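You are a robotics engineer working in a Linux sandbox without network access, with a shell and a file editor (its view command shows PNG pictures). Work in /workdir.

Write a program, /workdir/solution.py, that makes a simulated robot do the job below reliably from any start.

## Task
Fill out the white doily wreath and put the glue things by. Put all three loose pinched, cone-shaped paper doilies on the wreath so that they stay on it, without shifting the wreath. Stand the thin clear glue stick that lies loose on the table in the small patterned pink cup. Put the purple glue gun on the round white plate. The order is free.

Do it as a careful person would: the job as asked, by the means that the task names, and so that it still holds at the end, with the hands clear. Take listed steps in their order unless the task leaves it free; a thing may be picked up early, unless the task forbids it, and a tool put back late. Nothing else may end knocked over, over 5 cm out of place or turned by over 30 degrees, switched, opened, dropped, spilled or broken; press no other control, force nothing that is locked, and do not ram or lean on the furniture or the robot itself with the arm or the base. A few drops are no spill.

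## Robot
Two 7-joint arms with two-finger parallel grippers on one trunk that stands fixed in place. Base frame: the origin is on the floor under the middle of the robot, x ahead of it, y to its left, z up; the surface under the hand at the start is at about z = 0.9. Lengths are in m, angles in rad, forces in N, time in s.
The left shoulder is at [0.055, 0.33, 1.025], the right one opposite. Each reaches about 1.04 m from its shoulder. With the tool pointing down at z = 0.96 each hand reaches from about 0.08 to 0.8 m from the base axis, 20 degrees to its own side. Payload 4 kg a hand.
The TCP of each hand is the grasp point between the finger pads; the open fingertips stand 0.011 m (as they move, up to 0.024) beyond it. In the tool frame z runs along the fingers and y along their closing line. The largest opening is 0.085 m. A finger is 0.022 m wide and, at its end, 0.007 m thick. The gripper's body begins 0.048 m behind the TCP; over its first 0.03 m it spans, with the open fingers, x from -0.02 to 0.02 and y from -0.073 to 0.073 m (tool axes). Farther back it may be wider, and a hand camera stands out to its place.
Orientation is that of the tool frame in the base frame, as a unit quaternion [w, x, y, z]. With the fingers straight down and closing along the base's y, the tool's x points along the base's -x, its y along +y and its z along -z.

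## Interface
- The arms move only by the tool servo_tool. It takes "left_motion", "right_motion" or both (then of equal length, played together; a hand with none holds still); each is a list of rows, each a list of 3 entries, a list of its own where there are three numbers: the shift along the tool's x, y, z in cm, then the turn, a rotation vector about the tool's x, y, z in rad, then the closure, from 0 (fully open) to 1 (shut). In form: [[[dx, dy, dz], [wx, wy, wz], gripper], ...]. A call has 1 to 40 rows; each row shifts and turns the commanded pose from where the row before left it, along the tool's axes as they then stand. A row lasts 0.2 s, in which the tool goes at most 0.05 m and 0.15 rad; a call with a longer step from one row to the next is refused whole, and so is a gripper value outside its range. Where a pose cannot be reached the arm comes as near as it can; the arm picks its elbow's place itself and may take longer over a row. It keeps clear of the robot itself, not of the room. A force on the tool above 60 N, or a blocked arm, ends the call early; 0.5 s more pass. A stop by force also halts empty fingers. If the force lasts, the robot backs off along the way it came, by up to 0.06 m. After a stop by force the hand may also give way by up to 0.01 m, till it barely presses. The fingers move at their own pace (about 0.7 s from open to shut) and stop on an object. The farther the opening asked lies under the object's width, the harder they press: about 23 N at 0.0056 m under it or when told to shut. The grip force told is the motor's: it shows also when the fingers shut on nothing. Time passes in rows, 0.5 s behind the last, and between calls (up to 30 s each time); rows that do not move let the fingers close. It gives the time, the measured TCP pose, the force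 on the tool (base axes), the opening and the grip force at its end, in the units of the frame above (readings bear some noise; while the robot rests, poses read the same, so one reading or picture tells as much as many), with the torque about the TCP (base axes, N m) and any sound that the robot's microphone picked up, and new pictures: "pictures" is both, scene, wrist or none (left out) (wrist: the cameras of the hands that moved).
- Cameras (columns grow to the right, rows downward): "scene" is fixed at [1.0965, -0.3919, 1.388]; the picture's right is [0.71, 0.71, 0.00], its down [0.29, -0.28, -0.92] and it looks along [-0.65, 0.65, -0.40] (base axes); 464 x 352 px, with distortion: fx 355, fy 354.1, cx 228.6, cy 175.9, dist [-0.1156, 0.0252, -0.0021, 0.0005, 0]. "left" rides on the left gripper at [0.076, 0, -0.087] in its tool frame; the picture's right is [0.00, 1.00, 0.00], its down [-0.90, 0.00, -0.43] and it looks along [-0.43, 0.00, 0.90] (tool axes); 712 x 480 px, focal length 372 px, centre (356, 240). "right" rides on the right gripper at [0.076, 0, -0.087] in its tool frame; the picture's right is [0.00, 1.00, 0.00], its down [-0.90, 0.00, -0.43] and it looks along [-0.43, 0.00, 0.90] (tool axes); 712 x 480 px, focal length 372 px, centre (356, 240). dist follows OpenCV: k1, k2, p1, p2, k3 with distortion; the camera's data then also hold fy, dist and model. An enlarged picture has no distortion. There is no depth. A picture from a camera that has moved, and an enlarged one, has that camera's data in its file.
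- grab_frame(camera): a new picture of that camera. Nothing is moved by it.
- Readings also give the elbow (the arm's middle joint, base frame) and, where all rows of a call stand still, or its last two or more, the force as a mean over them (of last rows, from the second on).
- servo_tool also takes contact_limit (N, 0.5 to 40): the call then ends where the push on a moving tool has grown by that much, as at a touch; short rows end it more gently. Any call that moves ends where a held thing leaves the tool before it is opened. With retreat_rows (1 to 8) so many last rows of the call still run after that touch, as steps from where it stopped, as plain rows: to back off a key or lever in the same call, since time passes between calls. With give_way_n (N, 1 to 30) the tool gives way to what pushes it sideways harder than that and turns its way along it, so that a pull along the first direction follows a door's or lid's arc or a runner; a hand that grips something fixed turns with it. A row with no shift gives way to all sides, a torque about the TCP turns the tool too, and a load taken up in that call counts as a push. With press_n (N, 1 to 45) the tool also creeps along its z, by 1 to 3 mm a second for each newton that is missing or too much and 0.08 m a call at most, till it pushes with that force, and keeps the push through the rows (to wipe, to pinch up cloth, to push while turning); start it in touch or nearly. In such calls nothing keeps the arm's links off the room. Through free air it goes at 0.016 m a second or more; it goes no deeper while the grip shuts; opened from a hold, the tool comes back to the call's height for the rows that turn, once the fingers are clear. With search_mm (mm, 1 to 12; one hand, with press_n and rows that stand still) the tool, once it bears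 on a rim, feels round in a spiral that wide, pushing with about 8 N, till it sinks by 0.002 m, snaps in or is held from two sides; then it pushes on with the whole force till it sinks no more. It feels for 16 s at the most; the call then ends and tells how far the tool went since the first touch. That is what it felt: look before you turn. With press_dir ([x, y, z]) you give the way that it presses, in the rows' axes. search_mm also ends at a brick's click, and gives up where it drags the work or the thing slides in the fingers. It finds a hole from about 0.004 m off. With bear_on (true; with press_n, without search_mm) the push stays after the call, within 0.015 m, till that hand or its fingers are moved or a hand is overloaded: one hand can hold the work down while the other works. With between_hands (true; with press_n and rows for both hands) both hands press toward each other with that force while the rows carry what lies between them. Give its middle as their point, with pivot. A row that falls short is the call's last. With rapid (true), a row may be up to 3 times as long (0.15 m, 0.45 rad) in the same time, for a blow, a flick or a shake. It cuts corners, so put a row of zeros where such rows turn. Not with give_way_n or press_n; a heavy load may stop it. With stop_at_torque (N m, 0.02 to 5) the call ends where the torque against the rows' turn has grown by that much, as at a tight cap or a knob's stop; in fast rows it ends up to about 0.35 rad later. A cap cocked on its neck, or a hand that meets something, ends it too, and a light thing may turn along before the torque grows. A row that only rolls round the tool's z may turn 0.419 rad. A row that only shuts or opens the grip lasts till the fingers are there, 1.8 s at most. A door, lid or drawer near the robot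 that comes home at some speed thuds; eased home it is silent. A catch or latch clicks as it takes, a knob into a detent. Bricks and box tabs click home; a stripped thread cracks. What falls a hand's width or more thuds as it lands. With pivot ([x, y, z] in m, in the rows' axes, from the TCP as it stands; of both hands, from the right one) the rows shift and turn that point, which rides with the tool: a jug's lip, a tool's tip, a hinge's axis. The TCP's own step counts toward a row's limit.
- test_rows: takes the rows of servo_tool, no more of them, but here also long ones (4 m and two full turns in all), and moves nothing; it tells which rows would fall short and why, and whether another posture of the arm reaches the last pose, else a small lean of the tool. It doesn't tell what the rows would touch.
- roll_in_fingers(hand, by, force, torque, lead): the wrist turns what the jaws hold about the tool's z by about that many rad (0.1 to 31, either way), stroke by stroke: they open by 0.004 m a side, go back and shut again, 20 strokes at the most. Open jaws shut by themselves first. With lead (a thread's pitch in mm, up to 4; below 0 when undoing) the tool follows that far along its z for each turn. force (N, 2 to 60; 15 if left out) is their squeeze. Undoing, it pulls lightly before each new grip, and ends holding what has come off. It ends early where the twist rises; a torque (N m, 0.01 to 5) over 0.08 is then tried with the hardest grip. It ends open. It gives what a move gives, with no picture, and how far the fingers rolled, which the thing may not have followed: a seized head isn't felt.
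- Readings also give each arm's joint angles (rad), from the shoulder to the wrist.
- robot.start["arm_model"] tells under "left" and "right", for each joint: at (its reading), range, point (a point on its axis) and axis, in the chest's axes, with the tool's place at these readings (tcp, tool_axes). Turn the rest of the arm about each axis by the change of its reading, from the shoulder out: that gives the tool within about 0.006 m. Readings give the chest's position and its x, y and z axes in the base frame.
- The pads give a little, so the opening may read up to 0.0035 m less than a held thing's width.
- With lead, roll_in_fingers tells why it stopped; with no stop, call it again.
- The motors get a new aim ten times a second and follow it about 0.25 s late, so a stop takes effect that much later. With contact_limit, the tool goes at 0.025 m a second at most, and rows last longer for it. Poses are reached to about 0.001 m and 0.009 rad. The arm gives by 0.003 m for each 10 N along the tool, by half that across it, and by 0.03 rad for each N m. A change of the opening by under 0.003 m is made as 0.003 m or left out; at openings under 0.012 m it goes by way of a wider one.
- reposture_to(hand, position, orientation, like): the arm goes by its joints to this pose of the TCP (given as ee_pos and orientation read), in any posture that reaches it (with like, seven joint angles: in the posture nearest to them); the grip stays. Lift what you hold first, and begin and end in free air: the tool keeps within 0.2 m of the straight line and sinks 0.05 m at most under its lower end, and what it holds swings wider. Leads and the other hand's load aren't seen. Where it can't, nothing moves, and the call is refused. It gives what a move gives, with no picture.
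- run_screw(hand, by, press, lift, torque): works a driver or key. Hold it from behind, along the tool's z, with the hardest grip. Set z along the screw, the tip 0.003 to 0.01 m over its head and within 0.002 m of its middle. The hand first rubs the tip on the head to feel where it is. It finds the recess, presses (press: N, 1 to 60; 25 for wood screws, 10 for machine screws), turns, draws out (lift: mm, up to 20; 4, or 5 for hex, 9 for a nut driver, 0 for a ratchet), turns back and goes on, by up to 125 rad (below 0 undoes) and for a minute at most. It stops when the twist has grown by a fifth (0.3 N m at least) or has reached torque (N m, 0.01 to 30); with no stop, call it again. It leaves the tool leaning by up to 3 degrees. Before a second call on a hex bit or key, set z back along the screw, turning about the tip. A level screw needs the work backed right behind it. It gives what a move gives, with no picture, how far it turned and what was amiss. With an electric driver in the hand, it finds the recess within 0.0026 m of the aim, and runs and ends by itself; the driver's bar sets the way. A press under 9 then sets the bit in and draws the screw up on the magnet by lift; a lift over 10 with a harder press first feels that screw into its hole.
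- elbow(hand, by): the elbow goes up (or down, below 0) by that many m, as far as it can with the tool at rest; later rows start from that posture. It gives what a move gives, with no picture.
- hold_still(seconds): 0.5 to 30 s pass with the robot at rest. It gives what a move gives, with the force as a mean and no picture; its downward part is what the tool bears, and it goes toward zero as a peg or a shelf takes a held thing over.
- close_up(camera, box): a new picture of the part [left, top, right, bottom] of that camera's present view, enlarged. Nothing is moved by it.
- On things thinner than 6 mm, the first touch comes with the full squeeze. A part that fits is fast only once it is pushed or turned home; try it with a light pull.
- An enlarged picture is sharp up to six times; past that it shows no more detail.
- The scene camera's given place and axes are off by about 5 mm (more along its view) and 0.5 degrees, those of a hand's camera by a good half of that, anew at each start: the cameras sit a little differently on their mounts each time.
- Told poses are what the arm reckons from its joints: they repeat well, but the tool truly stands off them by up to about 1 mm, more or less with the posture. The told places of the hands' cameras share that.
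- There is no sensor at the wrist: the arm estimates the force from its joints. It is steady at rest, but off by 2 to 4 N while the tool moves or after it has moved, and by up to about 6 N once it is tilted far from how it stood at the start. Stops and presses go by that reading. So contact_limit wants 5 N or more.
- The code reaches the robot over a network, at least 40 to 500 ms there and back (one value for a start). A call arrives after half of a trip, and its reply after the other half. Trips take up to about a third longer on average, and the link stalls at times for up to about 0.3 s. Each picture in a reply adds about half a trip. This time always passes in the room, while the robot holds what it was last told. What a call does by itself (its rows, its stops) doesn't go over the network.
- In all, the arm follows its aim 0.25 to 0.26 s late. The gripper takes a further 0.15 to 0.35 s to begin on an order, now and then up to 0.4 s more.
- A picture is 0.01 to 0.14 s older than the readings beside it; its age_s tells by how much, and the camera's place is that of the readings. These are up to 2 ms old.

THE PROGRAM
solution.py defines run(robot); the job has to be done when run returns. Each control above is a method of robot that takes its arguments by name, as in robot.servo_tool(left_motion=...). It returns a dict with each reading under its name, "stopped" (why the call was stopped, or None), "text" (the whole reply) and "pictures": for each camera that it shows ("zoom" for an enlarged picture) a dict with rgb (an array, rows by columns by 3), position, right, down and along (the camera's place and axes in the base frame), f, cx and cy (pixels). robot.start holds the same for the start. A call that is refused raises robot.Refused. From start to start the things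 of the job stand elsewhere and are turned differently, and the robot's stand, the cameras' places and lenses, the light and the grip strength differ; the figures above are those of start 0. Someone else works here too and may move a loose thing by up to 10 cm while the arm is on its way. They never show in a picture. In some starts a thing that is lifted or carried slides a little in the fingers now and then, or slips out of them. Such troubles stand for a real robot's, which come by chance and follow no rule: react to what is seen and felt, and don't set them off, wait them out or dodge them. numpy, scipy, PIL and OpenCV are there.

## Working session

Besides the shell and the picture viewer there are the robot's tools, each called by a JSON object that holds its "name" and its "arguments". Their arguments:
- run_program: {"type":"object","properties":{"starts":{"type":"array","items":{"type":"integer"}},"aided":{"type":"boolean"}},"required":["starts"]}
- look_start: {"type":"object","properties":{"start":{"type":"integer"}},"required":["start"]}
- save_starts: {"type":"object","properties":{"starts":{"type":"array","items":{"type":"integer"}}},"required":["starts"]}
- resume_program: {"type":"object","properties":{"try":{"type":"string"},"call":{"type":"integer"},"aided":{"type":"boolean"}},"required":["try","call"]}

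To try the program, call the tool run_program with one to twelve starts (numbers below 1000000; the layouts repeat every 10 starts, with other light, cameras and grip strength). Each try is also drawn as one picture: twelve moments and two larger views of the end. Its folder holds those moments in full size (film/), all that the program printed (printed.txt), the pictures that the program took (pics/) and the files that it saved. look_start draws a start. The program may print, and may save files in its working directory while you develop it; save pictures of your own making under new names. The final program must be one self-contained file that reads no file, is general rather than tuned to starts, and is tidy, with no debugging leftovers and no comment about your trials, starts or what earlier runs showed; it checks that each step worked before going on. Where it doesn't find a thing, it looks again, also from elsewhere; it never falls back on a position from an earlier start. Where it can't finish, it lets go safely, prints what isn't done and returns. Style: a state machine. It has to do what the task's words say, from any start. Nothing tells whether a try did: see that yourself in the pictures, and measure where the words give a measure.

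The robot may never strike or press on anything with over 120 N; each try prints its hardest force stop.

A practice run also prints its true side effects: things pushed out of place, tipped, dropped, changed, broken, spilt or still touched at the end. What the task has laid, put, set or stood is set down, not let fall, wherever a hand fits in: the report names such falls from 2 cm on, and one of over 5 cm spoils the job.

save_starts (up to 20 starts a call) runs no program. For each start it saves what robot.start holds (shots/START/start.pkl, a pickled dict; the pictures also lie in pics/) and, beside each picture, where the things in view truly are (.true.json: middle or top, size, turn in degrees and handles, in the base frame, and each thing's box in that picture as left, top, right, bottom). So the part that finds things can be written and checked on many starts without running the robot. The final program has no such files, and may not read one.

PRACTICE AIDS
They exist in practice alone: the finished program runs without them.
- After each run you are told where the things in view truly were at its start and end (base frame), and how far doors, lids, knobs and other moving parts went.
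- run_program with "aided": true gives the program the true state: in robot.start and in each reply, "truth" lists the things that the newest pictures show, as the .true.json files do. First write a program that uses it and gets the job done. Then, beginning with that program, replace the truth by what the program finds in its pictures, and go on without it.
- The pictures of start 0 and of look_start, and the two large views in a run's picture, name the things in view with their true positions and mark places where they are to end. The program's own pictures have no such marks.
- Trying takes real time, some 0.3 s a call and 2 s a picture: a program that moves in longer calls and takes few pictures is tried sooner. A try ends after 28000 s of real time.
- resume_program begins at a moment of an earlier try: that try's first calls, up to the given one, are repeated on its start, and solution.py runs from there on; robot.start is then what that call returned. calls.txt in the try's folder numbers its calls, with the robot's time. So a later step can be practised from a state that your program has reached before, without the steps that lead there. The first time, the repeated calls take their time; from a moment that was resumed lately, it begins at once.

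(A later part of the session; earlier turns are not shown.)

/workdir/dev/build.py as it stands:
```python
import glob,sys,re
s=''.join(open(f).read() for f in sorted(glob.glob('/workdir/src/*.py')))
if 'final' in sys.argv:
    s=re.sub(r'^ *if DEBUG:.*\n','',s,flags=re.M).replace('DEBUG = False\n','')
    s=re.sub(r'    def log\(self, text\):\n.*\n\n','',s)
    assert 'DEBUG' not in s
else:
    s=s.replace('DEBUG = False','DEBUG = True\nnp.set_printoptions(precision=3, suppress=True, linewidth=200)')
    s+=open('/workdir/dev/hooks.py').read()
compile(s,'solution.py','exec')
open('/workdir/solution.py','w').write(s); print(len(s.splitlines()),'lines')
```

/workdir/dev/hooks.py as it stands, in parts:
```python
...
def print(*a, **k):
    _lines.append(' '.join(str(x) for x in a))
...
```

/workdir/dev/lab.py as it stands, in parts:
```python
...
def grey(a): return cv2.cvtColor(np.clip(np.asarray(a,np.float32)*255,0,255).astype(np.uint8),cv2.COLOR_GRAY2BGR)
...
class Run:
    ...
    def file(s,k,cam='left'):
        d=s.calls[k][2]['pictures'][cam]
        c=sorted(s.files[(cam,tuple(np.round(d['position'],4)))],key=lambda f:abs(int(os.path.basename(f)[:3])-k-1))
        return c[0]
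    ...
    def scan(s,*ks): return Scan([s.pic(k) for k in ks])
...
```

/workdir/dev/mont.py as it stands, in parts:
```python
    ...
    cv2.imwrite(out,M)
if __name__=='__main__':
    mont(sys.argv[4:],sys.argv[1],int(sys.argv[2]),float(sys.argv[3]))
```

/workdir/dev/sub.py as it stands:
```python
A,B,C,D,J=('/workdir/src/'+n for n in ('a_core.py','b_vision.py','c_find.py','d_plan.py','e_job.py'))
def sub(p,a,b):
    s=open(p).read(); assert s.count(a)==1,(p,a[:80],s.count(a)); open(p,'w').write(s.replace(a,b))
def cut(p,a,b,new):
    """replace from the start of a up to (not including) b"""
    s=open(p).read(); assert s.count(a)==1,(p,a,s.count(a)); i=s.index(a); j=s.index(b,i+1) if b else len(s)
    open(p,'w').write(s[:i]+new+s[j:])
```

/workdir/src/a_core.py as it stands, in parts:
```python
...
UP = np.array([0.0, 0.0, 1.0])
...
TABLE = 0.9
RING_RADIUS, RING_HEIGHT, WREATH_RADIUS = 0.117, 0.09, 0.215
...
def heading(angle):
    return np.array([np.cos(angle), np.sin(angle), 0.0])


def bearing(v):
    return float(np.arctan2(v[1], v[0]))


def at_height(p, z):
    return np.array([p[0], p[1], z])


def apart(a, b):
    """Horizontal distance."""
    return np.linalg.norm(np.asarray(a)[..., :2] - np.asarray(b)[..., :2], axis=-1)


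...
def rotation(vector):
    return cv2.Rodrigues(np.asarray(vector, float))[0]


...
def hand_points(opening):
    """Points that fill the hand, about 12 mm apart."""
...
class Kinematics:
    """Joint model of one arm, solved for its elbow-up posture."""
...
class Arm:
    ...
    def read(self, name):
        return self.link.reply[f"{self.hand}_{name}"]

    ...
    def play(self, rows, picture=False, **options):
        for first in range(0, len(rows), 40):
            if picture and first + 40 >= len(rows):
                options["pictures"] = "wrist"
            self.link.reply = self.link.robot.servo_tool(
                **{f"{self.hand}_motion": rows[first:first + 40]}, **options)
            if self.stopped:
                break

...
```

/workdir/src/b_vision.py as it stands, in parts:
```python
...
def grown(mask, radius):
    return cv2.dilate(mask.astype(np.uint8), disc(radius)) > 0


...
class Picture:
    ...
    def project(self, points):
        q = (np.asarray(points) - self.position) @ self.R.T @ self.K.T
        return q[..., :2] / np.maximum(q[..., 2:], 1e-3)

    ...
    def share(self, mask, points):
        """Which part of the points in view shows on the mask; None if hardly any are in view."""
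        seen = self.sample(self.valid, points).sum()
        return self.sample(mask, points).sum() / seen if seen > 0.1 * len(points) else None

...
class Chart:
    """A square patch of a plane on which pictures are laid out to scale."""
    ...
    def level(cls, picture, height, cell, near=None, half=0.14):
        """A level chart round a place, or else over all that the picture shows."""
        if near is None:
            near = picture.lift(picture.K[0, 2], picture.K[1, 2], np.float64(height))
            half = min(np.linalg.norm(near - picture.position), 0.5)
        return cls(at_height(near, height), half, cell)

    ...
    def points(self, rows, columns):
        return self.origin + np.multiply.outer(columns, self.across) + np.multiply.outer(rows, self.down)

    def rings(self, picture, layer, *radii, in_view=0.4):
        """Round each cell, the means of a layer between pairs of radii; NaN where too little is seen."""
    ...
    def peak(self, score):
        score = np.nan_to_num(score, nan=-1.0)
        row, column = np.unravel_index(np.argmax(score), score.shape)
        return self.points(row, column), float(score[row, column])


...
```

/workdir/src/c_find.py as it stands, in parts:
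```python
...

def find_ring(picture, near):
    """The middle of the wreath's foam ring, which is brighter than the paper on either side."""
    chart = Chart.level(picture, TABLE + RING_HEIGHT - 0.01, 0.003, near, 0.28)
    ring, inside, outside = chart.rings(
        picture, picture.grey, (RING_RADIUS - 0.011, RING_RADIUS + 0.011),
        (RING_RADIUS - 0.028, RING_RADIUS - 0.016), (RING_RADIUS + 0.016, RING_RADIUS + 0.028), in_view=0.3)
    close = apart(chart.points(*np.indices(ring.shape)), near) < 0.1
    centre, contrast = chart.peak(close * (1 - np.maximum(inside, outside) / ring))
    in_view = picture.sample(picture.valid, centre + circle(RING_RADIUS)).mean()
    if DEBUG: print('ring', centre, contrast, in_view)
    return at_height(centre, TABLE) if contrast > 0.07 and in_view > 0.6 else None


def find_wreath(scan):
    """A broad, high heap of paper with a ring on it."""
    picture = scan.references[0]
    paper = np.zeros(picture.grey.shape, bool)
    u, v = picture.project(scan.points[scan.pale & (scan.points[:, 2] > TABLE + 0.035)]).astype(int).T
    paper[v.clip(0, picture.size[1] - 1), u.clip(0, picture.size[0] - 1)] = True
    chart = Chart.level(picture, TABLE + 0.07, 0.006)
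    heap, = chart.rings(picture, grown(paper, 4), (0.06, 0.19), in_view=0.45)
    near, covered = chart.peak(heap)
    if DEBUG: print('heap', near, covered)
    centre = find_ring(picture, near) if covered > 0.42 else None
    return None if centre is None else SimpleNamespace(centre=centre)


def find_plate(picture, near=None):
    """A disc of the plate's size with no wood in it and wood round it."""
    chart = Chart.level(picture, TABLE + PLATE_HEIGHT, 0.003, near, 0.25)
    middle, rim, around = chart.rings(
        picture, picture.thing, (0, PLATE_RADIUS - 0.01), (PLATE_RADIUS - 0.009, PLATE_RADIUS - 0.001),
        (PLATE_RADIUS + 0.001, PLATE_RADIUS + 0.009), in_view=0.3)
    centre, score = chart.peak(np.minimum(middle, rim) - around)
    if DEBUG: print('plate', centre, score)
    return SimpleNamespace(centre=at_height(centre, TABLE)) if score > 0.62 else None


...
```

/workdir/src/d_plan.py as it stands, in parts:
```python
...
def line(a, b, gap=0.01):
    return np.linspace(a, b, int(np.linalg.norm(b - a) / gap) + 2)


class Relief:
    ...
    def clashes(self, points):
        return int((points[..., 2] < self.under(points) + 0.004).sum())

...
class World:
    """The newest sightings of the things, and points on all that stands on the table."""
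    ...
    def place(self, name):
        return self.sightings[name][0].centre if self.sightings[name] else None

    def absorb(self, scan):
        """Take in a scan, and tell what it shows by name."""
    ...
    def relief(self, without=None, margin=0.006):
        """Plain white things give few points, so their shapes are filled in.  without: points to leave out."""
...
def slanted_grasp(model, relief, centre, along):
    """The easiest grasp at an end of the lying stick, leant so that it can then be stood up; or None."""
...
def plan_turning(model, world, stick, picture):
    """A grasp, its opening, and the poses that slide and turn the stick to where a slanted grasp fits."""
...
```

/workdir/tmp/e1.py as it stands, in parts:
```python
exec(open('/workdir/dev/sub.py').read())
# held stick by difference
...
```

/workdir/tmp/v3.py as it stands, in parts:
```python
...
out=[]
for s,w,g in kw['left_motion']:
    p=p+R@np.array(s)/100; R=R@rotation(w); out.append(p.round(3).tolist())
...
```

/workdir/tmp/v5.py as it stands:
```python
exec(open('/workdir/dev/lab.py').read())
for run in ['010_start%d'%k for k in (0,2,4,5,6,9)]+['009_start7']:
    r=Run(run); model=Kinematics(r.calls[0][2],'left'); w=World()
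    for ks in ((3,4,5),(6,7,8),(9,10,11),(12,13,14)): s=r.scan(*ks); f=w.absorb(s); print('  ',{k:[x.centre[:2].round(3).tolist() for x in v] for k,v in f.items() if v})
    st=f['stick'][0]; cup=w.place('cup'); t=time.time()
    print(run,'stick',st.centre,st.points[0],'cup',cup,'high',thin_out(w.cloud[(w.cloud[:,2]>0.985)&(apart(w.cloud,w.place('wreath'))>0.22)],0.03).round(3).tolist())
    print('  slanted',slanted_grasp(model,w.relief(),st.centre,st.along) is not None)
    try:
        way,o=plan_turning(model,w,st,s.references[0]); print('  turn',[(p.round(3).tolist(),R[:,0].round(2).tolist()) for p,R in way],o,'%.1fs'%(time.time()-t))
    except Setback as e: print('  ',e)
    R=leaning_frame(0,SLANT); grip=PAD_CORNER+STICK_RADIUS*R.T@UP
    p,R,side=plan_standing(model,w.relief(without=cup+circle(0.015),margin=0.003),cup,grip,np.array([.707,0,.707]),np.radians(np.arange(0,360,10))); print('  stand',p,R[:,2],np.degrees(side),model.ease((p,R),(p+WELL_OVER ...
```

```bash
cd /workdir && cat > tmp/e2.py <<'E'
exec(open('/workdir/dev/sub.py').read())
cut(C,'def find_ring(','def find_plate(','''def find_wreath(scan):
    """A broad, high heap of paper with a foam ring on it that is brighter than the paper on either side."""
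    picture = scan.references[0]
    paper = np.zeros(picture.grey.shape, bool)
    u, v = picture.project(scan.points[scan.pale & (scan.points[:, 2] > TABLE + 0.035)]).astype(int).T
    paper[v.clip(0, picture.size[1] - 1), u.clip(0, picture.size[0] - 1)] = True
    chart = Chart.level(picture, TABLE + RING_HEIGHT - 0.01, 0.003)
    heap, = chart.rings(picture, grown(paper, 4), (0.06, 0.19))
    ring, inside, outside = chart.rings(
        picture, picture.grey, (RING_RADIUS - 0.011, RING_RADIUS + 0.011),
        (RING_RADIUS - 0.028, RING_RADIUS - 0.016), (RING_RADIUS + 0.016, RING_RADIUS + 0.028), in_view=0.55)
    centre, score = chart.peak((1 - np.maximum(inside, outside) / ring) * np.clip(heap - 0.3, 0, None))
    if DEBUG: print('ring', centre, score)
    return SimpleNamespace(centre=at_height(centre, TABLE)) if score > 0.022 else None


''')
E
python3 tmp/e2.py && cat > tmp/v6.py <<'E'
exec(open('/workdir/dev/lab.py').read())
def scans_of(r):
    """index triples of consecutive picture calls with the same frame and open fingers"""
    out=[];k=1;C=r.calls
    ok=lambda k: k<len(C) and isinstance(C[k][2],dict) and 'left' in C[k][2]['pictures'] and C[k][2]['left_grip_width']>0.08 and C[k][0]=='servo_tool'
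    while k<len(C)-2:
        if ok(k) and ok(k+1) and ok(k+2) and len(C[k+1][1]['left_motion'])<=3 and len(C[k+2][1]['left_motion'])<=3:
            n=3
            while ok(k+n) and len(C[k+n][1]['left_motion'])<=3 and n<6: n+=1
            n=6 if n==6 else 3
            out.append(tuple(range(k,k+n))); k+=n
        else: k+=1
    return out
if __name__=='__main__':
  import io,contextlib
  for run in sys.argv[1:]:
    r=Run(run); W=np.array([x['centre'] for x in r.calls[0][2]['truth'] if 'wreath' in x['name']][0]); row=[]
    for ks in scans_of(r):
        s=r.scan(*ks[:3]); b=io.StringIO(); DEBUG=True
        with contextlib.redirect_stdout(b): find_wreath(s)
        DEBUG=False; t=b.getvalue().replace('[',' ').replace(']',' ').split(); c=np.array(t[1:4],float); sc=float(t[4])
        if sc>0.006: row.append('%d:%.3f/%dmm'%(ks[0],sc,1000*apart(c,W)))
    print(run,' '.join(row),flush=True)
E
(python3 tmp/v6.py 010_start0 010_start2 010_start4 > tmp/o1.txt &  python3 tmp/v6.py 010_start6 010_start9 009_start7 010_start5 > tmp/o2.txt; wait); cat tmp/o1.txt tmp/o2.txt
```

```text
010_start0 3:0.095/6mm 48:0.134/9mm 65:0.117/10mm 82:0.111/9mm 99:0.115/11mm 124:0.103/9mm
010_start2 3:0.038/3mm 48:0.053/0mm 65:0.087/4mm 82:0.053/2mm 105:0.086/0mm 130:0.040/1mm
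010_start4 3:0.050/3mm 48:0.064/2mm 51:0.073/5mm 89:0.071/2mm 92:0.076/3mm 121:0.077/2mm 138:0.077/2mm 163:0.060/7mm
010_start6 3:0.083/10mm 61:0.092/8mm 78:0.090/7mm 95:0.095/6mm 118:0.071/5mm 143:0.082/7mm
010_start9 3:0.032/11mm
009_start7 3:0.048/4mm 50:0.124/8mm 67:0.118/7mm 88:0.124/6mm 109:0.124/7mm 130:0.122/8mm 151:0.124/7mm 172:0.123/6mm 216:0.056/3mm 222:0.067/4mm
010_start5 3:0.089/4mm
```

```bash
cd /workdir && sed -i 's/if score > 0.022 else None/if score > 0.015 else None/' src/c_find.py && python3 dev/build.py && python3 tmp/v5.py | grep -v "^   {"
```

```text
1474 lines
010_start0 stick [0.1887 0.123  0.9   ] [0.1966 0.0767 0.9035] cup [0.1567 0.0052 0.9   ] high [[0.134, 0.326, 1.075], [0.129, 0.332, 1.072], [0.207, 0.331, 0.985]]
  slanted False
  turn [([0.189, 0.119, 0.924], [-0.17, 0.99, 0.0]), ([0.219, 0.149, 0.924], [-0.17, 0.99, 0.0]), ([0.216, 0.15, 0.924], [0.77, 0.64, 0.0])] 0.03 0.1s
  stand [0.1729 0.0189 1.0042] [-0.5417 -0.4545 -0.7071] 40.0 0.38908037979507926
010_start2 stick [0.2926 0.1779 0.9   ] [0.301  0.1316 0.9035] cup [ 0.2624 -0.004   0.9   ] high [[0.142, 0.323, 1.08], [0.145, 0.315, 1.086], [0.159, 0.139, 1.008], [0.322, 0.348, 0.998], [0.311, 0.396, 0.987]]
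  slanted False
  turn [([0.293, 0.174, 0.924], [-0.18, 0.98, 0.0]), ([0.323, 0.189, 0.924], [-0.18, 0.98, 0.0]), ([0.321, 0.189, 0.924], [0.34, 0.94, 0.0])] 0.03 0.1s
  stand [0.2731 0.0145 1.0042] [-0.3536 -0.6124 -0.7071] 59.99999999999999 0.5
010_start4 stick [0.1972 0.1741 0.9   ] [0.2056 0.1279 0.9035] cup [0.2132 0.0553 0.9   ] high []
  slanted False
  turn [([0.198, 0.17, 0.924], [-0.18, 0.98, 0.0]), ([0.288, 0.26, 0.924], [-0.18, 0.98, 0.0]), ([0.285, 0.261, 0.924], [0.57, 0.82, 0.0])] 0.03 0.7s
  stand [0.2269 0.0716 1.0042] [-0.4545 -0.5417 -0.7071] 50.0 0.33436404441283196
010_start5 stick [0.2921 0.2265 0.9   ] [0.3001 0.1802 0.9035] cup [0.3096 0.0917 0.9   ] high [[0.135, 0.325, 1.07], [0.139, 0.32, 1.083], [0.13, 0.333, 1.067], [0.318, 0.388, 1.006], [0.321, 0.407, 0.987], [0.321, 0.396, 0.997]]
  slanted False
  turn [([0.293, 0.223, 0.924], [-0.17, 0.99, 0.0]), ([0.323, 0.253, 0.924], [-0.17, 0.99, 0.0]), ([0.319, 0.254, 0.924], [0.77, 0.64, 0.0])] 0.03 0.1s
  stand [0.3169 0.1116 1.0042] [-0.2418 -0.6645 -0.7071] 70.0 0.3989993090852657
010_start6 stick [0.2398 0.1274 0.9   ] [0.2481 0.0812 0.9035] cup [ 0.2417 -0.0542  0.9   ] high [[0.127, 0.325, 1.048], [0.128, 0.326, 1.051]]
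  slanted False
  turn [([0.24, 0.124, 0.924], [-0.18, 0.98, 0.0]), ([0.27, 0.154, 0.924], [-0.18, 0.98, 0.0]), ([0.268, 0.154, 0.924], [0.34, 0.94, 0.0])] 0.03 0.1s
  stand [ 0.2524 -0.0358  1.0042] [-0.3536 -0.6124 -0.7071] 59.99999999999999 0.5
010_start9 stick [0.2976 0.2294 0.9   ] [0.3055 0.1831 0.9035] cup [0.2897 0.1387 0.9   ] high [[0.14, 0.327, 1.07], [0.144, 0.322, 1.088], [0.128, 0.34, 1.044], [0.137, 0.334, 1.068], [0.139, 0.333, 1.084], [0.151, 0.313, 1.093], [0.303, 0.143, 0.987], [0.303, 0.148, 0.993], [0.328, 0.408, 0.988], [0.329, 0.403, 0.992], [0.317, 0.446, 0.987], [0.315, 0.447, 0.992], [0.331, 0.408, 0.985]]
  slanted False
  turn [([0.298, 0.225, 0.924], [-0.17, 0.99, 0.0]), ([0.343, 0.3, 0.924], [-0.17, 0.99, 0.0]), ([0.344, 0.301, 0.924], [-0.42, 0.91, 0.0])] 0.03 0.3s
  stand [0.2934 0.1596 1.0042] [-0.1228 -0.6964 -0.7071] 80.0 0.3051150818531574
009_start7 stick [0.2417 0.2253 0.9   ] [0.2496 0.179  0.9035] cup [0.2113 0.0553 0.9   ] high [[0.146, 0.196, 0.986], [0.259, 0.44, 0.987]]
  slanted False
  turn [([0.242, 0.221, 0.924], [-0.17, 0.99, 0.0]), ([0.272, 0.251, 0.924], [-0.17, 0.99, 0.0]), ([0.271, 0.251, 0.924], [0.09, 1.0, 0.0])] 0.03 0.1s
  stand [0.225  0.0716 1.0042] [-0.4545 -0.5417 -0.7071] 50.0 0.3358116446510395
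```

```bash
cd /workdir && cat > tmp/v7.py <<'E'
exec(open('/workdir/dev/lab.py').read())
rng=np.random.default_rng(1)
for run in sys.argv[1:]:
    r=Run(run); model=Kinematics(r.calls[0][2],'left'); w=World()
    for ks in ((3,4,5),(6,7,8),(9,10,11),(12,13,14)):
        s=r.scan(*ks); f=w.absorb(s)
        if ks[0]==6: wide=s.references[0]
    st=f['stick'][0]; rel=w.relief(margin=0.003); res=Counter(); bad=[]; tmax=0
    for _ in range(70):
        c=st.centre+rng.uniform(0.03,0.1)*heading(rng.uniform(0,6.3)); a=rotation(rng.uniform(-0.6,0.6)*UP)@st.along
        body=line(c-0.051*a,c+0.051*a,0.004)
        if rel.clashes(body) or wide.share(wide.top|wide.pale,body+0.0*UP)<0.95: continue
        k=SimpleNamespace(centre=c,along=a); t=time.time()
        if slanted_grasp(model,w.relief(),c,a): res['slant']+=1; continue
        try:
            way,o=plan_turning(model,w,k,wide); p,R=way[0]; cl=w.relief(margin=0.003).clashes(p+hand_points(o)@R.T)
            res['turn' if cl==0 else 'turn-clash']+=1
            if cl: bad.append(('clash',cl,c[:2].round(3).tolist(),round(np.degrees(bearing(a)))))
        except Setback: res['fail']+=1; bad.append(('fail',c[:2].round(3).tolist(),round(np.degrees(bearing(a)))))
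        tmax=max(tmax,time.time()-t)
    print(run,dict(res),'tmax %.1f'%tmax,'cup',w.place('cup'),'gun',w.place('gun'),bad,flush=True)
E
(python3 tmp/v7.py 010_start0 010_start2 010_start4 > tmp/o1.txt &  python3 tmp/v7.py 010_start6 010_start9 009_start7 010_start5 > tmp/o2.txt; wait); cat tmp/o1.txt tmp/o2.txt
```

```text
010_start0 {'turn': 53, 'turn-clash': 2, 'slant': 1} tmax 0.4 cup [0.1567 0.0052 0.9   ] gun [0.2251 0.3254 0.9   ] [('clash', 1, [0.254, 0.061], 98), ('clash', 2, [0.205, 0.026], 120)]
010_start2 {'turn': 28, 'slant': 25, 'turn-clash': 1} tmax 0.2 cup [ 0.2624 -0.004   0.9   ] gun [0.3389 0.3817 0.9   ] [('clash', 4, [0.376, 0.146], 67)]
010_start4 {'turn': 43, 'turn-clash': 2, 'fail': 2, 'slant': 3} tmax 12.1 cup [0.2132 0.0553 0.9   ] gun [0.2279 0.3871 0.9   ] [('clash', 1, [0.256, 0.101], 81), ('clash', 5, [0.265, 0.107], 75), ('fail', [0.159, 0.098], 95), ('fail', [0.112, 0.172], 81)]
010_start6 {'slant': 12, 'turn': 54} tmax 0.1 cup [ 0.2417 -0.0542  0.9   ] gun [0.2708 0.3303 0.9   ] []
010_start9 {'turn': 35, 'slant': 9, 'fail': 2, 'turn-clash': 2} tmax 1.0 cup [0.2897 0.1387 0.9   ] gun [0.3332 0.4383 0.9   ] [('fail', [0.327, 0.137], 111), ('clash', 5, [0.381, 0.197], 67), ('fail', [0.336, 0.141], 133), ('clash', 1, [0.353, 0.171], 69)]
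009_start7 {'turn': 41, 'slant': 13, 'fail': 1, 'turn-clash': 1} tmax 0.4 cup [0.2113 0.0553 0.9   ] gun [0.2846 0.4279 0.9   ] [('fail', [0.161, 0.27], 84), ('clash', 1, [0.161, 0.233], 119)]
010_start5 {'turn': 39, 'slant': 10, 'turn-clash': 1} tmax 0.6 cup [0.3096 0.0917 0.9   ] gun [0.3249 0.4342 0.9   ] [('clash', 1, [0.361, 0.193], 68)]
```

{"name": "run_program", "arguments": {"starts": [1,3,5,7,8,9,16,12], "aided": true}}

```text
start 1: the program ran to its end; ended at 389 s after 153 calls; force stops 0; side effects: none; picture: runs/011_start1/film.png
truly, at the start (base frame, m): pinched doily middle [0.583, 0.048, 0.919], its own corners [[0.555, 0.024, 0.962], [0.558, 0.092, 0.921], [0.569, 0.102, 0.906], [0.548, 0.022, 0.954]], 33% lying open; doily wreath middle [0.593, 0.341, 0.958], turned 0.0 degrees; pinched doily middle [0.55, -0.055, 0.922], its own corners [[0.516, -0.006, 0.932], [0.534, -0.1, 0.942], [0.534, -0.108, 0.929], [0.52, -0.009, 0.942]], 24% lying open; pinched doily middle [0.708, 0.048, 0.917], its own corners [[0.737, 0.021, 0.951], [0.667, 0.015, 0.906], [0.656, 0.026, 0.913], [0.749, 0.02, 0.942]], 32% lying open; glue stick middle [0.194, 0.126, 0.903], turned 100.0 degrees; candle cup top [0.166, -0.062, 0.904], turned -153.0 degrees; hot glue gun middle [0.228, 0.328, 0.92], turned -40.0 degrees; side plate middle [0.384, 0.01, 0.91], turned -178.0 degrees; glue stick in the gun middle [0.225, 0.33, 0.969], slid to 0.0 (shut 0.0, open 0.036); glue gun trigger middle [0.223, 0.332, 0.925], slid to -0.0 (shut 0.0, open 0.008); small cup middle [0.166, -0.062, 0.935], turned -153.0 degrees; bare foam ring middle [0.3, -0.24, 0.913], turned 0.0 degrees
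truly, at the end (base frame, m): pinched doily middle [0.596, 0.474, 1.004], its own corners [[0.594, 0.417, 1.007], [0.557, 0.485, 1.035], [0.559, 0.509, 1.032], [0.583, 0.421, 1.002]], 37% lying open; doily wreath middle [0.593, 0.341, 0.958], turned 0.0 degrees; pinched doily middle [0.478, 0.419, 1.01], its own corners [[0.455, 0.469, 1.036], [0.465, 0.373, 1.029], [0.46, 0.367, 1.015], [0.463, 0.464, 1.044]], 28% lying open; pinched doily middle [0.52, 0.202, 0.993], its own corners [[0.535, 0.156, 1.01], [0.464, 0.2, 0.999], [0.466, 0.205, 1.008], [0.548, 0.154, 0.999]], 35% lying open; candle cup top [0.166, -0.062, 0.904], turned -153.0 degrees; hot glue gun middle [0.382, 0.011, 0.926], turned -40.0 degrees; side plate middle [0.384, 0.01, 0.91], turned -177.0 degrees; spare ribbon middle [0.355, -0.43, 0.9], its own corners [[0.534, -0.454, 0.9], [0.535, -0.416, 0.9], [0.176, -0.406, 0.9], [0.175, -0.444, 0.9]], 100% lying open; glue drip tile middle [0.335, -0.53, 0.903], turned 0.0 degrees; wooden craft stick middle [0.49, -0.5, 0.901], turned -2.0 degrees; wooden craft stick middle [0.49, -0.527, 0.901], turned 0.0 degrees; bare foam ring middle [0.3, -0.24, 0.913], turned 0.0 degrees; coral ribbon spool middle [0.205, -0.535, 0.913], turned 30.0 degrees; wooden craft stick middle [0.49, -0.554, 0.901], turned 2.0 degrees; jar of pearl beads middle [0.41, -0.65, 0.935], turned 0.0 degrees; glue gun trigger middle [0.377, 0.015, 0.931], slid to -0.0 (shut 0.0, open 0.008)
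truly, parts that move: glue stick in the gun slides from 0 (shut) to 36 (open) mm: 0 at the start, 0 to 0 on the way, 0 at the end; glue gun trigger slides from 0 (shut) to 8 (open) mm: -0 at the start, -0 to -0 on the way, -0 at the end
stand_stick: the stick did not go into the cup
All done.
t 388.6 cpu 40

start 3: the program ran to its end; ended at 374 s after 145 calls; force stops 0; side effects: none; picture: runs/011_start3/film.png
truly, at the start (base frame, m): pinched doily middle [0.633, 0.098, 0.919], its own corners [[0.605, 0.074, 0.962], [0.608, 0.142, 0.921], [0.619, 0.152, 0.906], [0.598, 0.072, 0.954]], 33% lying open; doily wreath middle [0.643, 0.391, 0.958], turned 0.0 degrees; pinched doily middle [0.6, -0.005, 0.922], its own corners [[0.566, 0.044, 0.932], [0.584, -0.05, 0.942], [0.584, -0.058, 0.929], [0.57, 0.041, 0.942]], 24% lying open; pinched doily middle [0.758, 0.098, 0.917], its own corners [[0.787, 0.071, 0.951], [0.717, 0.065, 0.906], [0.706, 0.076, 0.913], [0.799, 0.07, 0.942]], 32% lying open; glue stick middle [0.244, 0.176, 0.903], turned 100.0 degrees; candle cup top [0.248, 0.084, 0.904], turned -173.0 degrees; hot glue gun middle [0.278, 0.378, 0.92], turned -40.0 degrees; side plate middle [0.43, 0.11, 0.91], turned 0.0 degrees; glue stick in the gun middle [0.275, 0.38, 0.969], slid to 0.0 (shut 0.0, open 0.036); bare foam ring middle [0.35, -0.19, 0.913], turned 0.0 degrees; small cup middle [0.248, 0.084, 0.935], turned -173.0 degrees
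truly, at the end (base frame, m): pinched doily middle [0.493, 0.434, 0.99], its own corners [[0.48, 0.379, 0.993], [0.452, 0.453, 1.013], [0.458, 0.474, 1.013], [0.473, 0.383, 0.984]], 37% lying open; doily wreath middle [0.643, 0.391, 0.958], turned 0.0 degrees; pinched doily middle [0.637, 0.529, 1.012], its own corners [[0.606, 0.573, 1.04], [0.63, 0.481, 1.03], [0.625, 0.475, 1.017], [0.614, 0.569, 1.048]], 27% lying open; pinched doily middle [0.533, 0.281, 0.996], its own corners [[0.564, 0.265, 1.035], [0.5, 0.24, 0.988], [0.486, 0.249, 0.991], [0.575, 0.264, 1.027]], 32% lying open; glue stick middle [0.246, 0.089, 0.955], turned -166.0 degrees; candle cup top [0.248, 0.084, 0.904], turned -173.0 degrees; hot glue gun middle [0.431, 0.111, 0.926], turned -41.0 degrees; side plate middle [0.43, 0.11, 0.91], turned 0.0 degrees; glue stick in the gun middle [0.429, 0.114, 0.975], slid to 0.0 (shut 0.0, open 0.036); glue drip tile middle [0.385, -0.48, 0.903], turned 0.0 degrees; spare ribbon middle [0.405, -0.38, 0.9], its own corners [[0.584, -0.404, 0.9], [0.585, -0.366, 0.9], [0.226, -0.356, 0.9], [0.225, -0.394, 0.9]], 100% lying open; coral ribbon spool middle [0.255, -0.485, 0.913], turned 30.0 degrees; jar of pearl beads middle [0.46, -0.6, 0.935], turned 0.0 degrees; turquoise ribbon spool middle [0.255, -0.6, 0.921], turned 30.0 degrees; wooden craft stick middle [0.54, -0.45, 0.901], turned -2.0 degrees; wooden craft stick middle [0.54, -0.477, 0.901], turned 0.0 degrees
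truly, parts that move: glue stick in the gun slides from 0 (shut) to 36 (open) mm: 0 at the start, 0 to 0 on the way, 0 at the end; glue gun trigger slides from 0 (shut) to 8 (open) mm: -0 at the start, -0 to -0 on the way, -0 at the end
turn_stick: a thing is no longer where it was seen
All done.
t 374.4 cpu 43

start 5: the program ran to its end; ended at 432 s after 172 calls; force stops 0; side effects: none; picture: runs/011_start5/film.png
truly, at the start (base frame, m): pinched doily middle [0.683, 0.148, 0.919], its own corners [[0.655, 0.124, 0.962], [0.658, 0.192, 0.921], [0.669, 0.202, 0.906], [0.648, 0.122, 0.954]], 33% lying open; doily wreath middle [0.693, 0.441, 0.958], turned 0.0 degrees; pinched doily middle [0.65, 0.045, 0.922], its own corners [[0.616, 0.094, 0.932], [0.634, 0.0, 0.942], [0.634, -0.008, 0.929], [0.62, 0.091, 0.942]], 24% lying open; pinched doily middle [0.808, 0.148, 0.917], its own corners [[0.837, 0.121, 0.951], [0.767, 0.115, 0.906], [0.756, 0.126, 0.913], [0.849, 0.12, 0.942]], 32% lying open; glue stick middle [0.294, 0.226, 0.903], turned 100.0 degrees; candle cup top [0.312, 0.089, 0.904], turned -159.0 degrees; hot glue gun middle [0.328, 0.428, 0.92], turned -40.0 degrees; side plate middle [0.48, 0.16, 0.91], turned 0.0 degrees; glue stick in the gun middle [0.325, 0.43, 0.969], slid to 0.0 (shut 0.0, open 0.036); small cup middle [0.312, 0.089, 0.935], turned -159.0 degrees; bare foam ring middle [0.4, -0.14, 0.913], turned 0.0 degrees
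truly, at the end (base frame, m): pinched doily middle [0.584, 0.516, 1.013], its own corners [[0.553, 0.507, 1.059], [0.587, 0.566, 1.018], [0.6, 0.57, 1.002], [0.545, 0.509, 1.052]], 32% lying open; doily wreath middle [0.693, 0.441, 0.958], turned 0.0 degrees; pinched doily middle [0.708, 0.573, 1.005], its own corners [[0.73, 0.598, 1.056], [0.668, 0.54, 1.011], [0.659, 0.547, 1.001], [0.733, 0.587, 1.056]], 31% lying open; pinched doily middle [0.583, 0.34, 0.997], its own corners [[0.618, 0.321, 1.032], [0.552, 0.297, 0.987], [0.538, 0.305, 0.992], [0.629, 0.323, 1.023]], 32% lying open; glue stick middle [0.309, 0.085, 0.955], turned 115.0 degrees; candle cup top [0.312, 0.089, 0.904], turned -159.0 degrees; hot glue gun middle [0.479, 0.159, 0.926], turned -42.0 degrees; side plate middle [0.48, 0.16, 0.91], turned 0.0 degrees; glue stick in the gun middle [0.476, 0.161, 0.975], slid to 0.0 (shut 0.0, open 0.036); coral ribbon spool middle [0.305, -0.435, 0.913], turned 30.0 degrees; glue drip tile middle [0.435, -0.43, 0.903], turned 0.0 degrees; turquoise ribbon spool middle [0.305, -0.55, 0.921], turned 30.0 degrees; spare ribbon middle [0.455, -0.33, 0.9], its own corners [[0.634, -0.354, 0.9], [0.635, -0.316, 0.9], [0.276, -0.306, 0.9], [0.275, -0.344, 0.9]], 100% lying open; jar of pearl beads middle [0.51, -0.55, 0.935], turned 0.0 degrees; wooden craft stick middle [0.59, -0.427, 0.901], turned 0.0 degrees; wooden craft stick middle [0.59, -0.4, 0.901], turned -2.0 degrees
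truly, parts that move: glue stick in the gun slides from 0 (shut) to 36 (open) mm: 0 at the start, 0 to 0 on the way, 0 at the end; glue gun trigger slides from 0 (shut) to 8 (open) mm: -0 at the start, -0 to -0 on the way, -0 at the end
lift_stick: a thing is no longer where it was seen
All done.
t 431.6 cpu 53

start 7: the program ran to its end; ended at 387 s after 134 calls; force stops 0; side effects: none; picture: runs/011_start7/film.png
truly, at the start (base frame, m): pinched doily middle [0.633, 0.148, 0.919], its own corners [[0.605, 0.124, 0.962], [0.608, 0.192, 0.921], [0.619, 0.202, 0.906], [0.598, 0.122, 0.954]], 33% lying open; doily wreath middle [0.643, 0.441, 0.958], turned 0.0 degrees; pinched doily middle [0.6, 0.045, 0.922], its own corners [[0.566, 0.094, 0.932], [0.584, 0.0, 0.942], [0.584, -0.008, 0.929], [0.57, 0.091, 0.942]], 24% lying open; pinched doily middle [0.758, 0.148, 0.917], its own corners [[0.787, 0.121, 0.951], [0.717, 0.115, 0.906], [0.706, 0.126, 0.913], [0.799, 0.12, 0.942]], 32% lying open; glue stick middle [0.244, 0.226, 0.903], turned 100.0 degrees; candle cup top [0.213, 0.056, 0.904], turned -110.0 degrees; hot glue gun middle [0.278, 0.428, 0.92], turned -40.0 degrees; side plate middle [0.43, 0.16, 0.91], turned 0.0 degrees; glue stick in the gun middle [0.275, 0.43, 0.969], slid to 0.0 (shut 0.0, open 0.036); small cup middle [0.213, 0.056, 0.935], turned -110.0 degrees; bare foam ring middle [0.35, -0.14, 0.913], turned 0.0 degrees
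truly, at the end (base frame, m): pinched doily middle [0.522, 0.528, 1.007], its own corners [[0.485, 0.499, 1.037], [0.52, 0.571, 1.033], [0.534, 0.582, 1.022], [0.479, 0.505, 1.032]], 39% lying open; doily wreath middle [0.643, 0.441, 0.958], turned 0.0 degrees; pinched doily middle [0.647, 0.582, 1.012], its own corners [[0.608, 0.622, 1.036], [0.646, 0.535, 1.031], [0.644, 0.527, 1.018], [0.616, 0.619, 1.044]], 27% lying open; pinched doily middle [0.535, 0.333, 0.995], its own corners [[0.563, 0.318, 1.036], [0.502, 0.291, 0.987], [0.489, 0.3, 0.989], [0.576, 0.318, 1.029]], 33% lying open; glue stick middle [0.211, 0.054, 0.955], turned -47.0 degrees; candle cup top [0.213, 0.056, 0.904], turned -110.0 degrees; hot glue gun middle [0.43, 0.157, 0.926], turned -41.0 degrees; side plate middle [0.43, 0.16, 0.91], turned 0.0 degrees; glue stick in the gun middle [0.428, 0.159, 0.975], slid to 0.0 (shut 0.0, open 0.036); glue drip tile middle [0.385, -0.43, 0.903], turned 0.0 degrees; coral ribbon spool middle [0.255, -0.435, 0.913], turned 30.0 degrees; jar of pearl beads middle [0.46, -0.55, 0.935], turned 0.0 degrees; spare ribbon middle [0.405, -0.33, 0.9], its own corners [[0.584, -0.354, 0.9], [0.585, -0.316, 0.9], [0.226, -0.306, 0.9], [0.225, -0.344, 0.9]], 100% lying open; turquoise ribbon spool middle [0.255, -0.55, 0.921], turned 30.0 degrees; wooden craft stick middle [0.54, -0.427, 0.901], turned 0.0 degrees; wooden craft stick middle [0.54, -0.4, 0.901], turned -2.0 degrees
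truly, parts that move: glue stick in the gun slides from 0 (shut) to 36 (open) mm: 0 at the start, 0 to 0 on the way, 0 at the end; glue gun trigger slides from 0 (shut) to 8 (open) mm: -0 at the start, -0 to -0 on the way, -0 at the end
All done.
t 386.8 cpu 40

start 8: the program ran to its end; ended at 344 s after 144 calls; force stops 0; side effects: none; picture: runs/011_start8/film.png
truly, at the start (base frame, m): pinched doily middle [0.633, 0.048, 0.919], its own corners [[0.605, 0.024, 0.962], [0.608, 0.092, 0.921], [0.619, 0.102, 0.906], [0.598, 0.022, 0.954]], 33% lying open; doily wreath middle [0.643, 0.341, 0.958], turned 0.0 degrees; pinched doily middle [0.6, -0.055, 0.922], its own corners [[0.566, -0.006, 0.932], [0.584, -0.1, 0.942], [0.584, -0.108, 0.929], [0.57, -0.009, 0.942]], 24% lying open; pinched doily middle [0.758, 0.048, 0.917], its own corners [[0.787, 0.021, 0.951], [0.717, 0.015, 0.906], [0.706, 0.026, 0.913], [0.799, 0.02, 0.942]], 32% lying open; glue stick middle [0.244, 0.126, 0.903], turned 100.0 degrees; candle cup top [0.258, 0.009, 0.904], turned 60.0 degrees; hot glue gun middle [0.278, 0.328, 0.92], turned -40.0 degrees; side plate middle [0.43, 0.06, 0.91], turned 0.0 degrees; glue stick in the gun middle [0.275, 0.33, 0.969], slid to 0.0 (shut 0.0, open 0.036); glue gun trigger middle [0.273, 0.332, 0.925], slid to -0.0 (shut 0.0, open 0.008); small cup middle [0.258, 0.009, 0.935], turned 60.0 degrees; bare foam ring middle [0.35, -0.24, 0.913], turned 0.0 degrees
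truly, at the end (base frame, m): pinched doily middle [0.652, 0.484, 1.005], its own corners [[0.632, 0.457, 1.05], [0.643, 0.531, 1.022], [0.651, 0.542, 1.006], [0.623, 0.459, 1.045]], 36% lying open; doily wreath middle [0.643, 0.341, 0.958], turned 0.0 degrees; pinched doily middle [0.529, 0.419, 1.01], its own corners [[0.504, 0.467, 1.037], [0.516, 0.372, 1.028], [0.511, 0.367, 1.014], [0.512, 0.462, 1.045]], 28% lying open; pinched doily middle [0.614, 0.308, 0.946], its own corners [[0.647, 0.309, 0.983], [0.579, 0.282, 0.972], [0.568, 0.295, 0.971], [0.657, 0.305, 0.977]], 35% lying open; glue stick middle [0.257, 0.01, 0.955], turned 76.0 degrees; candle cup top [0.258, 0.009, 0.904], turned 60.0 degrees; hot glue gun middle [0.428, 0.061, 0.926], turned -42.0 degrees; side plate middle [0.43, 0.06, 0.91], turned 0.0 degrees; spare ribbon middle [0.405, -0.43, 0.9], its own corners [[0.584, -0.454, 0.9], [0.585, -0.416, 0.9], [0.226, -0.406, 0.9], [0.225, -0.444, 0.9]], 100% lying open; glue stick in the gun middle [0.425, 0.063, 0.975], slid to 0.0 (shut 0.0, open 0.036); glue drip tile middle [0.385, -0.53, 0.903], turned 0.0 degrees; coral ribbon spool middle [0.255, -0.535, 0.913], turned 30.0 degrees; bare foam ring middle [0.35, -0.24, 0.913], turned 0.0 degrees; glue gun trigger middle [0.423, 0.065, 0.931], slid to -0.0 (shut 0.0, open 0.008); wooden craft stick middle [0.54, -0.5, 0.901], turned -2.0 degrees; wooden craft stick middle [0.54, -0.527, 0.901], turned 0.0 degrees
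truly, parts that move: glue stick in the gun slides from 0 (shut) to 36 (open) mm: 0 at the start, 0 to 0 on the way, 0 at the end; glue gun trigger slides from 0 (shut) to 8 (open) mm: -0 at the start, -0 to -0 on the way, -0 at the end
All done.
t 343.9 cpu 44

start 9: the program ran to its end; ended at 439 s after 165 calls; force stops 0; side effects: none; picture: runs/011_start9/film.png
truly, at the start (base frame, m): pinched doily middle [0.683, 0.148, 0.919], its own corners [[0.655, 0.124, 0.962], [0.658, 0.192, 0.921], [0.669, 0.202, 0.906], [0.648, 0.122, 0.954]], 33% lying open; doily wreath middle [0.693, 0.441, 0.958], turned 0.0 degrees; pinched doily middle [0.65, 0.045, 0.922], its own corners [[0.616, 0.094, 0.932], [0.634, 0.0, 0.942], [0.634, -0.008, 0.929], [0.62, 0.091, 0.942]], 24% lying open; pinched doily middle [0.808, 0.148, 0.917], its own corners [[0.837, 0.121, 0.951], [0.767, 0.115, 0.906], [0.756, 0.126, 0.913], [0.849, 0.12, 0.942]], 32% lying open; glue stick middle [0.294, 0.226, 0.903], turned 100.0 degrees; candle cup top [0.286, 0.136, 0.904], turned 2.0 degrees; hot glue gun middle [0.328, 0.428, 0.92], turned -40.0 degrees; side plate middle [0.48, 0.16, 0.91], turned 0.0 degrees; glue stick in the gun middle [0.325, 0.43, 0.969], slid to 0.0 (shut 0.0, open 0.036); glue gun trigger middle [0.323, 0.432, 0.925], slid to -0.0 (shut 0.0, open 0.008); bare foam ring middle [0.4, -0.14, 0.913], turned 0.0 degrees; small cup middle [0.286, 0.136, 0.935], turned 2.0 degrees; spare ribbon middle [0.455, -0.33, 0.9], its own corners [[0.634, -0.354, 0.9], [0.635, -0.316, 0.9], [0.276, -0.306, 0.9], [0.275, -0.344, 0.9]], 100% lying open
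truly, at the end (base frame, m): pinched doily middle [0.59, 0.345, 1.003], its own corners [[0.535, 0.357, 0.997], [0.597, 0.369, 1.045], [0.621, 0.364, 1.048], [0.542, 0.37, 0.996]], 34% lying open; doily wreath middle [0.693, 0.441, 0.958], turned 0.0 degrees; pinched doily middle [0.703, 0.582, 1.006], its own corners [[0.704, 0.635, 1.037], [0.672, 0.544, 1.025], [0.664, 0.542, 1.012], [0.709, 0.627, 1.043]], 27% lying open; pinched doily middle [0.62, 0.533, 1.008], its own corners [[0.63, 0.497, 1.045], [0.57, 0.52, 0.992], [0.564, 0.535, 0.997], [0.64, 0.49, 1.038]], 29% lying open; glue stick middle [0.29, 0.134, 0.955], turned 177.0 degrees; candle cup top [0.286, 0.136, 0.904], turned 2.0 degrees; hot glue gun middle [0.328, 0.428, 0.92], turned -40.0 degrees; side plate middle [0.48, 0.16, 0.91], turned 0.0 degrees; coral ribbon spool middle [0.305, -0.435, 0.913], turned 30.0 degrees; small cup middle [0.286, 0.136, 0.935], turned 2.0 degrees; glue drip tile middle [0.435, -0.43, 0.903], turned 0.0 degrees; turquoise ribbon spool middle [0.305, -0.55, 0.921], turned 30.0 degrees; spare ribbon middle [0.455, -0.33, 0.9], its own corners [[0.634, -0.354, 0.9], [0.635, -0.316, 0.9], [0.276, -0.306, 0.9], [0.275, -0.344, 0.9]], 100% lying open; jar of pearl beads middle [0.51, -0.55, 0.935], turned 0.0 degrees; glue stick in the gun middle [0.325, 0.43, 0.969], slid to 0.0 (shut 0.0, open 0.036); wooden craft stick middle [0.59, -0.427, 0.901], turned 0.0 degrees
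truly, parts that move: glue stick in the gun slides from 0 (shut) to 36 (open) mm: 0 at the start, 0 to 0 on the way, 0 at the end; glue gun trigger slides from 0 (shut) to 8 (open) mm: -0 at the start, -0 to -0 on the way, -0 at the end
pick_doily: a thing is no longer where it was seen
pick_gun: a thing is no longer where it was seen
pick_gun: a thing is no longer where it was seen
pick_gun: a thing is no longer where it was seen
pick_gun: a thing is no longer where it was seen
Traceback (most recent call last):
  File "solution.py", line 1466, in run
    Job(rec).run()
    ~~~~~~~~~~~~^^
  File "solution.py", line 1103, in run
    if DEBUG: self.log(state.__name__)
              ~~~~~~~~^^^^^^^^^^^^^^^^
  File "solution.py", line 1461, in _log2
    if text == 'choose' and (self.arm.link.reply['t'] > 520 or sum(not l.startswith(('[', ' ', 'stick ', 'cup ', 'plate ', 'gun ', 'heap', 'ring', 'lump', 'held')) for l in _lines) > 4): raise TimeoutError('dev cap')
                                                                                                                                                                                           ^^^^^^^^^^^^^^^^^^^^^^^^^^^^^
TimeoutError: dev cap

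t 438.6 cpu 52

start 16: the program ran to its end; ended at 401 s after 154 calls; force stops 0; side effects: none; picture: runs/011_start16/film.png
truly, at the start (base frame, m): pinched doily middle [0.633, 0.048, 0.919], its own corners [[0.605, 0.024, 0.962], [0.608, 0.092, 0.921], [0.619, 0.102, 0.906], [0.598, 0.022, 0.954]], 33% lying open; doily wreath middle [0.643, 0.341, 0.958], turned 0.0 degrees; pinched doily middle [0.6, -0.055, 0.922], its own corners [[0.566, -0.006, 0.932], [0.584, -0.1, 0.942], [0.584, -0.108, 0.929], [0.57, -0.009, 0.942]], 24% lying open; pinched doily middle [0.758, 0.048, 0.917], its own corners [[0.787, 0.021, 0.951], [0.717, 0.015, 0.906], [0.706, 0.026, 0.913], [0.799, 0.02, 0.942]], 32% lying open; glue stick middle [0.244, 0.126, 0.903], turned 100.0 degrees; candle cup top [0.245, -0.056, 0.904], turned 140.0 degrees; hot glue gun middle [0.278, 0.328, 0.92], turned -40.0 degrees; side plate middle [0.43, 0.06, 0.91], turned 0.0 degrees; small cup middle [0.245, -0.056, 0.935], turned 140.0 degrees; glue stick in the gun middle [0.275, 0.33, 0.969], slid to 0.0 (shut 0.0, open 0.036); bare foam ring middle [0.35, -0.24, 0.913], turned 0.0 degrees
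truly, at the end (base frame, m): pinched doily middle [0.507, 0.393, 1.0], its own corners [[0.508, 0.337, 0.992], [0.46, 0.396, 1.017], [0.46, 0.415, 1.021], [0.504, 0.34, 0.984]], 31% lying open; doily wreath middle [0.643, 0.341, 0.958], turned 0.0 degrees; pinched doily middle [0.644, 0.482, 1.012], its own corners [[0.611, 0.525, 1.038], [0.638, 0.434, 1.031], [0.635, 0.427, 1.018], [0.619, 0.522, 1.046]], 27% lying open; pinched doily middle [0.533, 0.233, 0.996], its own corners [[0.561, 0.216, 1.034], [0.501, 0.191, 0.988], [0.487, 0.2, 0.991], [0.572, 0.214, 1.027]], 31% lying open; glue stick middle [0.244, -0.056, 0.955], turned 124.0 degrees; candle cup top [0.245, -0.056, 0.904], turned 140.0 degrees; hot glue gun middle [0.429, 0.06, 0.926], turned -42.0 degrees; side plate middle [0.43, 0.06, 0.91], turned 0.0 degrees; spare ribbon middle [0.405, -0.43, 0.9], its own corners [[0.584, -0.454, 0.9], [0.585, -0.416, 0.9], [0.226, -0.406, 0.9], [0.225, -0.444, 0.9]], 100% lying open; glue stick in the gun middle [0.426, 0.062, 0.975], slid to 0.0 (shut 0.0, open 0.036); glue drip tile middle [0.385, -0.53, 0.903], turned 0.0 degrees; coral ribbon spool middle [0.255, -0.535, 0.913], turned 30.0 degrees; bare foam ring middle [0.35, -0.24, 0.913], turned 0.0 degrees; glue gun trigger middle [0.424, 0.064, 0.931], slid to -0.0 (shut 0.0, open 0.008); wooden craft stick middle [0.54, -0.5, 0.901], turned -2.0 degrees; wooden craft stick middle [0.54, -0.527, 0.901], turned 0.0 degrees
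truly, parts that move: glue stick in the gun slides from 0 (shut) to 36 (open) mm: 0 at the start, 0 to 0 on the way, 0 at the end; glue gun trigger slides from 0 (shut) to 8 (open) mm: -0 at the start, -0 to -0 on the way, -0 at the end
pick_doily: a thing is no longer where it was seen
All done.
t 400.4 cpu 50

start 12: the program ran to its end; ended at 348 s after 134 calls; force stops 0; side effects: none; picture: runs/011_start12/film.png
truly, at the start (base frame, m): pinched doily middle [0.683, 0.098, 0.919], its own corners [[0.655, 0.074, 0.962], [0.658, 0.142, 0.921], [0.669, 0.152, 0.906], [0.648, 0.072, 0.954]], 33% lying open; doily wreath middle [0.693, 0.391, 0.958], turned 0.0 degrees; pinched doily middle [0.65, -0.005, 0.922], its own corners [[0.616, 0.044, 0.932], [0.634, -0.05, 0.942], [0.634, -0.058, 0.929], [0.62, 0.041, 0.942]], 24% lying open; pinched doily middle [0.808, 0.098, 0.917], its own corners [[0.837, 0.071, 0.951], [0.767, 0.065, 0.906], [0.756, 0.076, 0.913], [0.849, 0.07, 0.942]], 32% lying open; glue stick middle [0.294, 0.176, 0.903], turned 100.0 degrees; candle cup top [0.263, -0.004, 0.904], turned -66.0 degrees; hot glue gun middle [0.328, 0.378, 0.92], turned -40.0 degrees; side plate middle [0.48, 0.11, 0.91], turned 0.0 degrees; glue stick in the gun middle [0.325, 0.38, 0.969], slid to 0.0 (shut 0.0, open 0.036); small cup middle [0.263, -0.004, 0.935], turned -66.0 degrees; bare foam ring middle [0.4, -0.19, 0.913], turned 0.0 degrees
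truly, at the end (base frame, m): pinched doily middle [0.689, 0.536, 1.009], its own corners [[0.669, 0.512, 1.056], [0.688, 0.584, 1.025], [0.698, 0.593, 1.008], [0.659, 0.516, 1.051]], 34% lying open; doily wreath middle [0.693, 0.391, 0.958], turned 0.0 degrees; pinched doily middle [0.58, 0.469, 1.009], its own corners [[0.552, 0.513, 1.039], [0.57, 0.421, 1.025], [0.566, 0.415, 1.011], [0.56, 0.509, 1.047]], 27% lying open; pinched doily middle [0.585, 0.284, 0.995], its own corners [[0.614, 0.267, 1.035], [0.551, 0.243, 0.987], [0.537, 0.252, 0.99], [0.626, 0.266, 1.028]], 32% lying open; glue stick middle [0.261, -0.005, 0.955], turned 141.0 degrees; candle cup top [0.263, -0.004, 0.904], turned -66.0 degrees; hot glue gun middle [0.477, 0.109, 0.926], turned -42.0 degrees; side plate middle [0.48, 0.11, 0.91], turned 0.0 degrees; glue stick in the gun middle [0.475, 0.111, 0.975], slid to 0.0 (shut 0.0, open 0.036); coral ribbon spool middle [0.305, -0.485, 0.913], turned 30.0 degrees; glue drip tile middle [0.435, -0.48, 0.903], turned 0.0 degrees; spare ribbon middle [0.455, -0.38, 0.9], its own corners [[0.634, -0.404, 0.9], [0.635, -0.366, 0.9], [0.276, -0.356, 0.9], [0.275, -0.394, 0.9]], 100% lying open; turquoise ribbon spool middle [0.305, -0.6, 0.921], turned 30.0 degrees; jar of pearl beads middle [0.51, -0.6, 0.935], turned 0.0 degrees; bare foam ring middle [0.4, -0.19, 0.913], turned 0.0 degrees; wooden craft stick middle [0.59, -0.45, 0.901], turned -2.0 degrees
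truly, parts that move: glue stick in the gun slides from 0 (shut) to 36 (open) mm: 0 at the start, 0 to 0 on the way, 0 at the end; glue gun trigger slides from 0 (shut) to 8 (open) mm: -0 at the start, -0 to -0 on the way, -0 at the end
All done.
t 347.7 cpu 38
```

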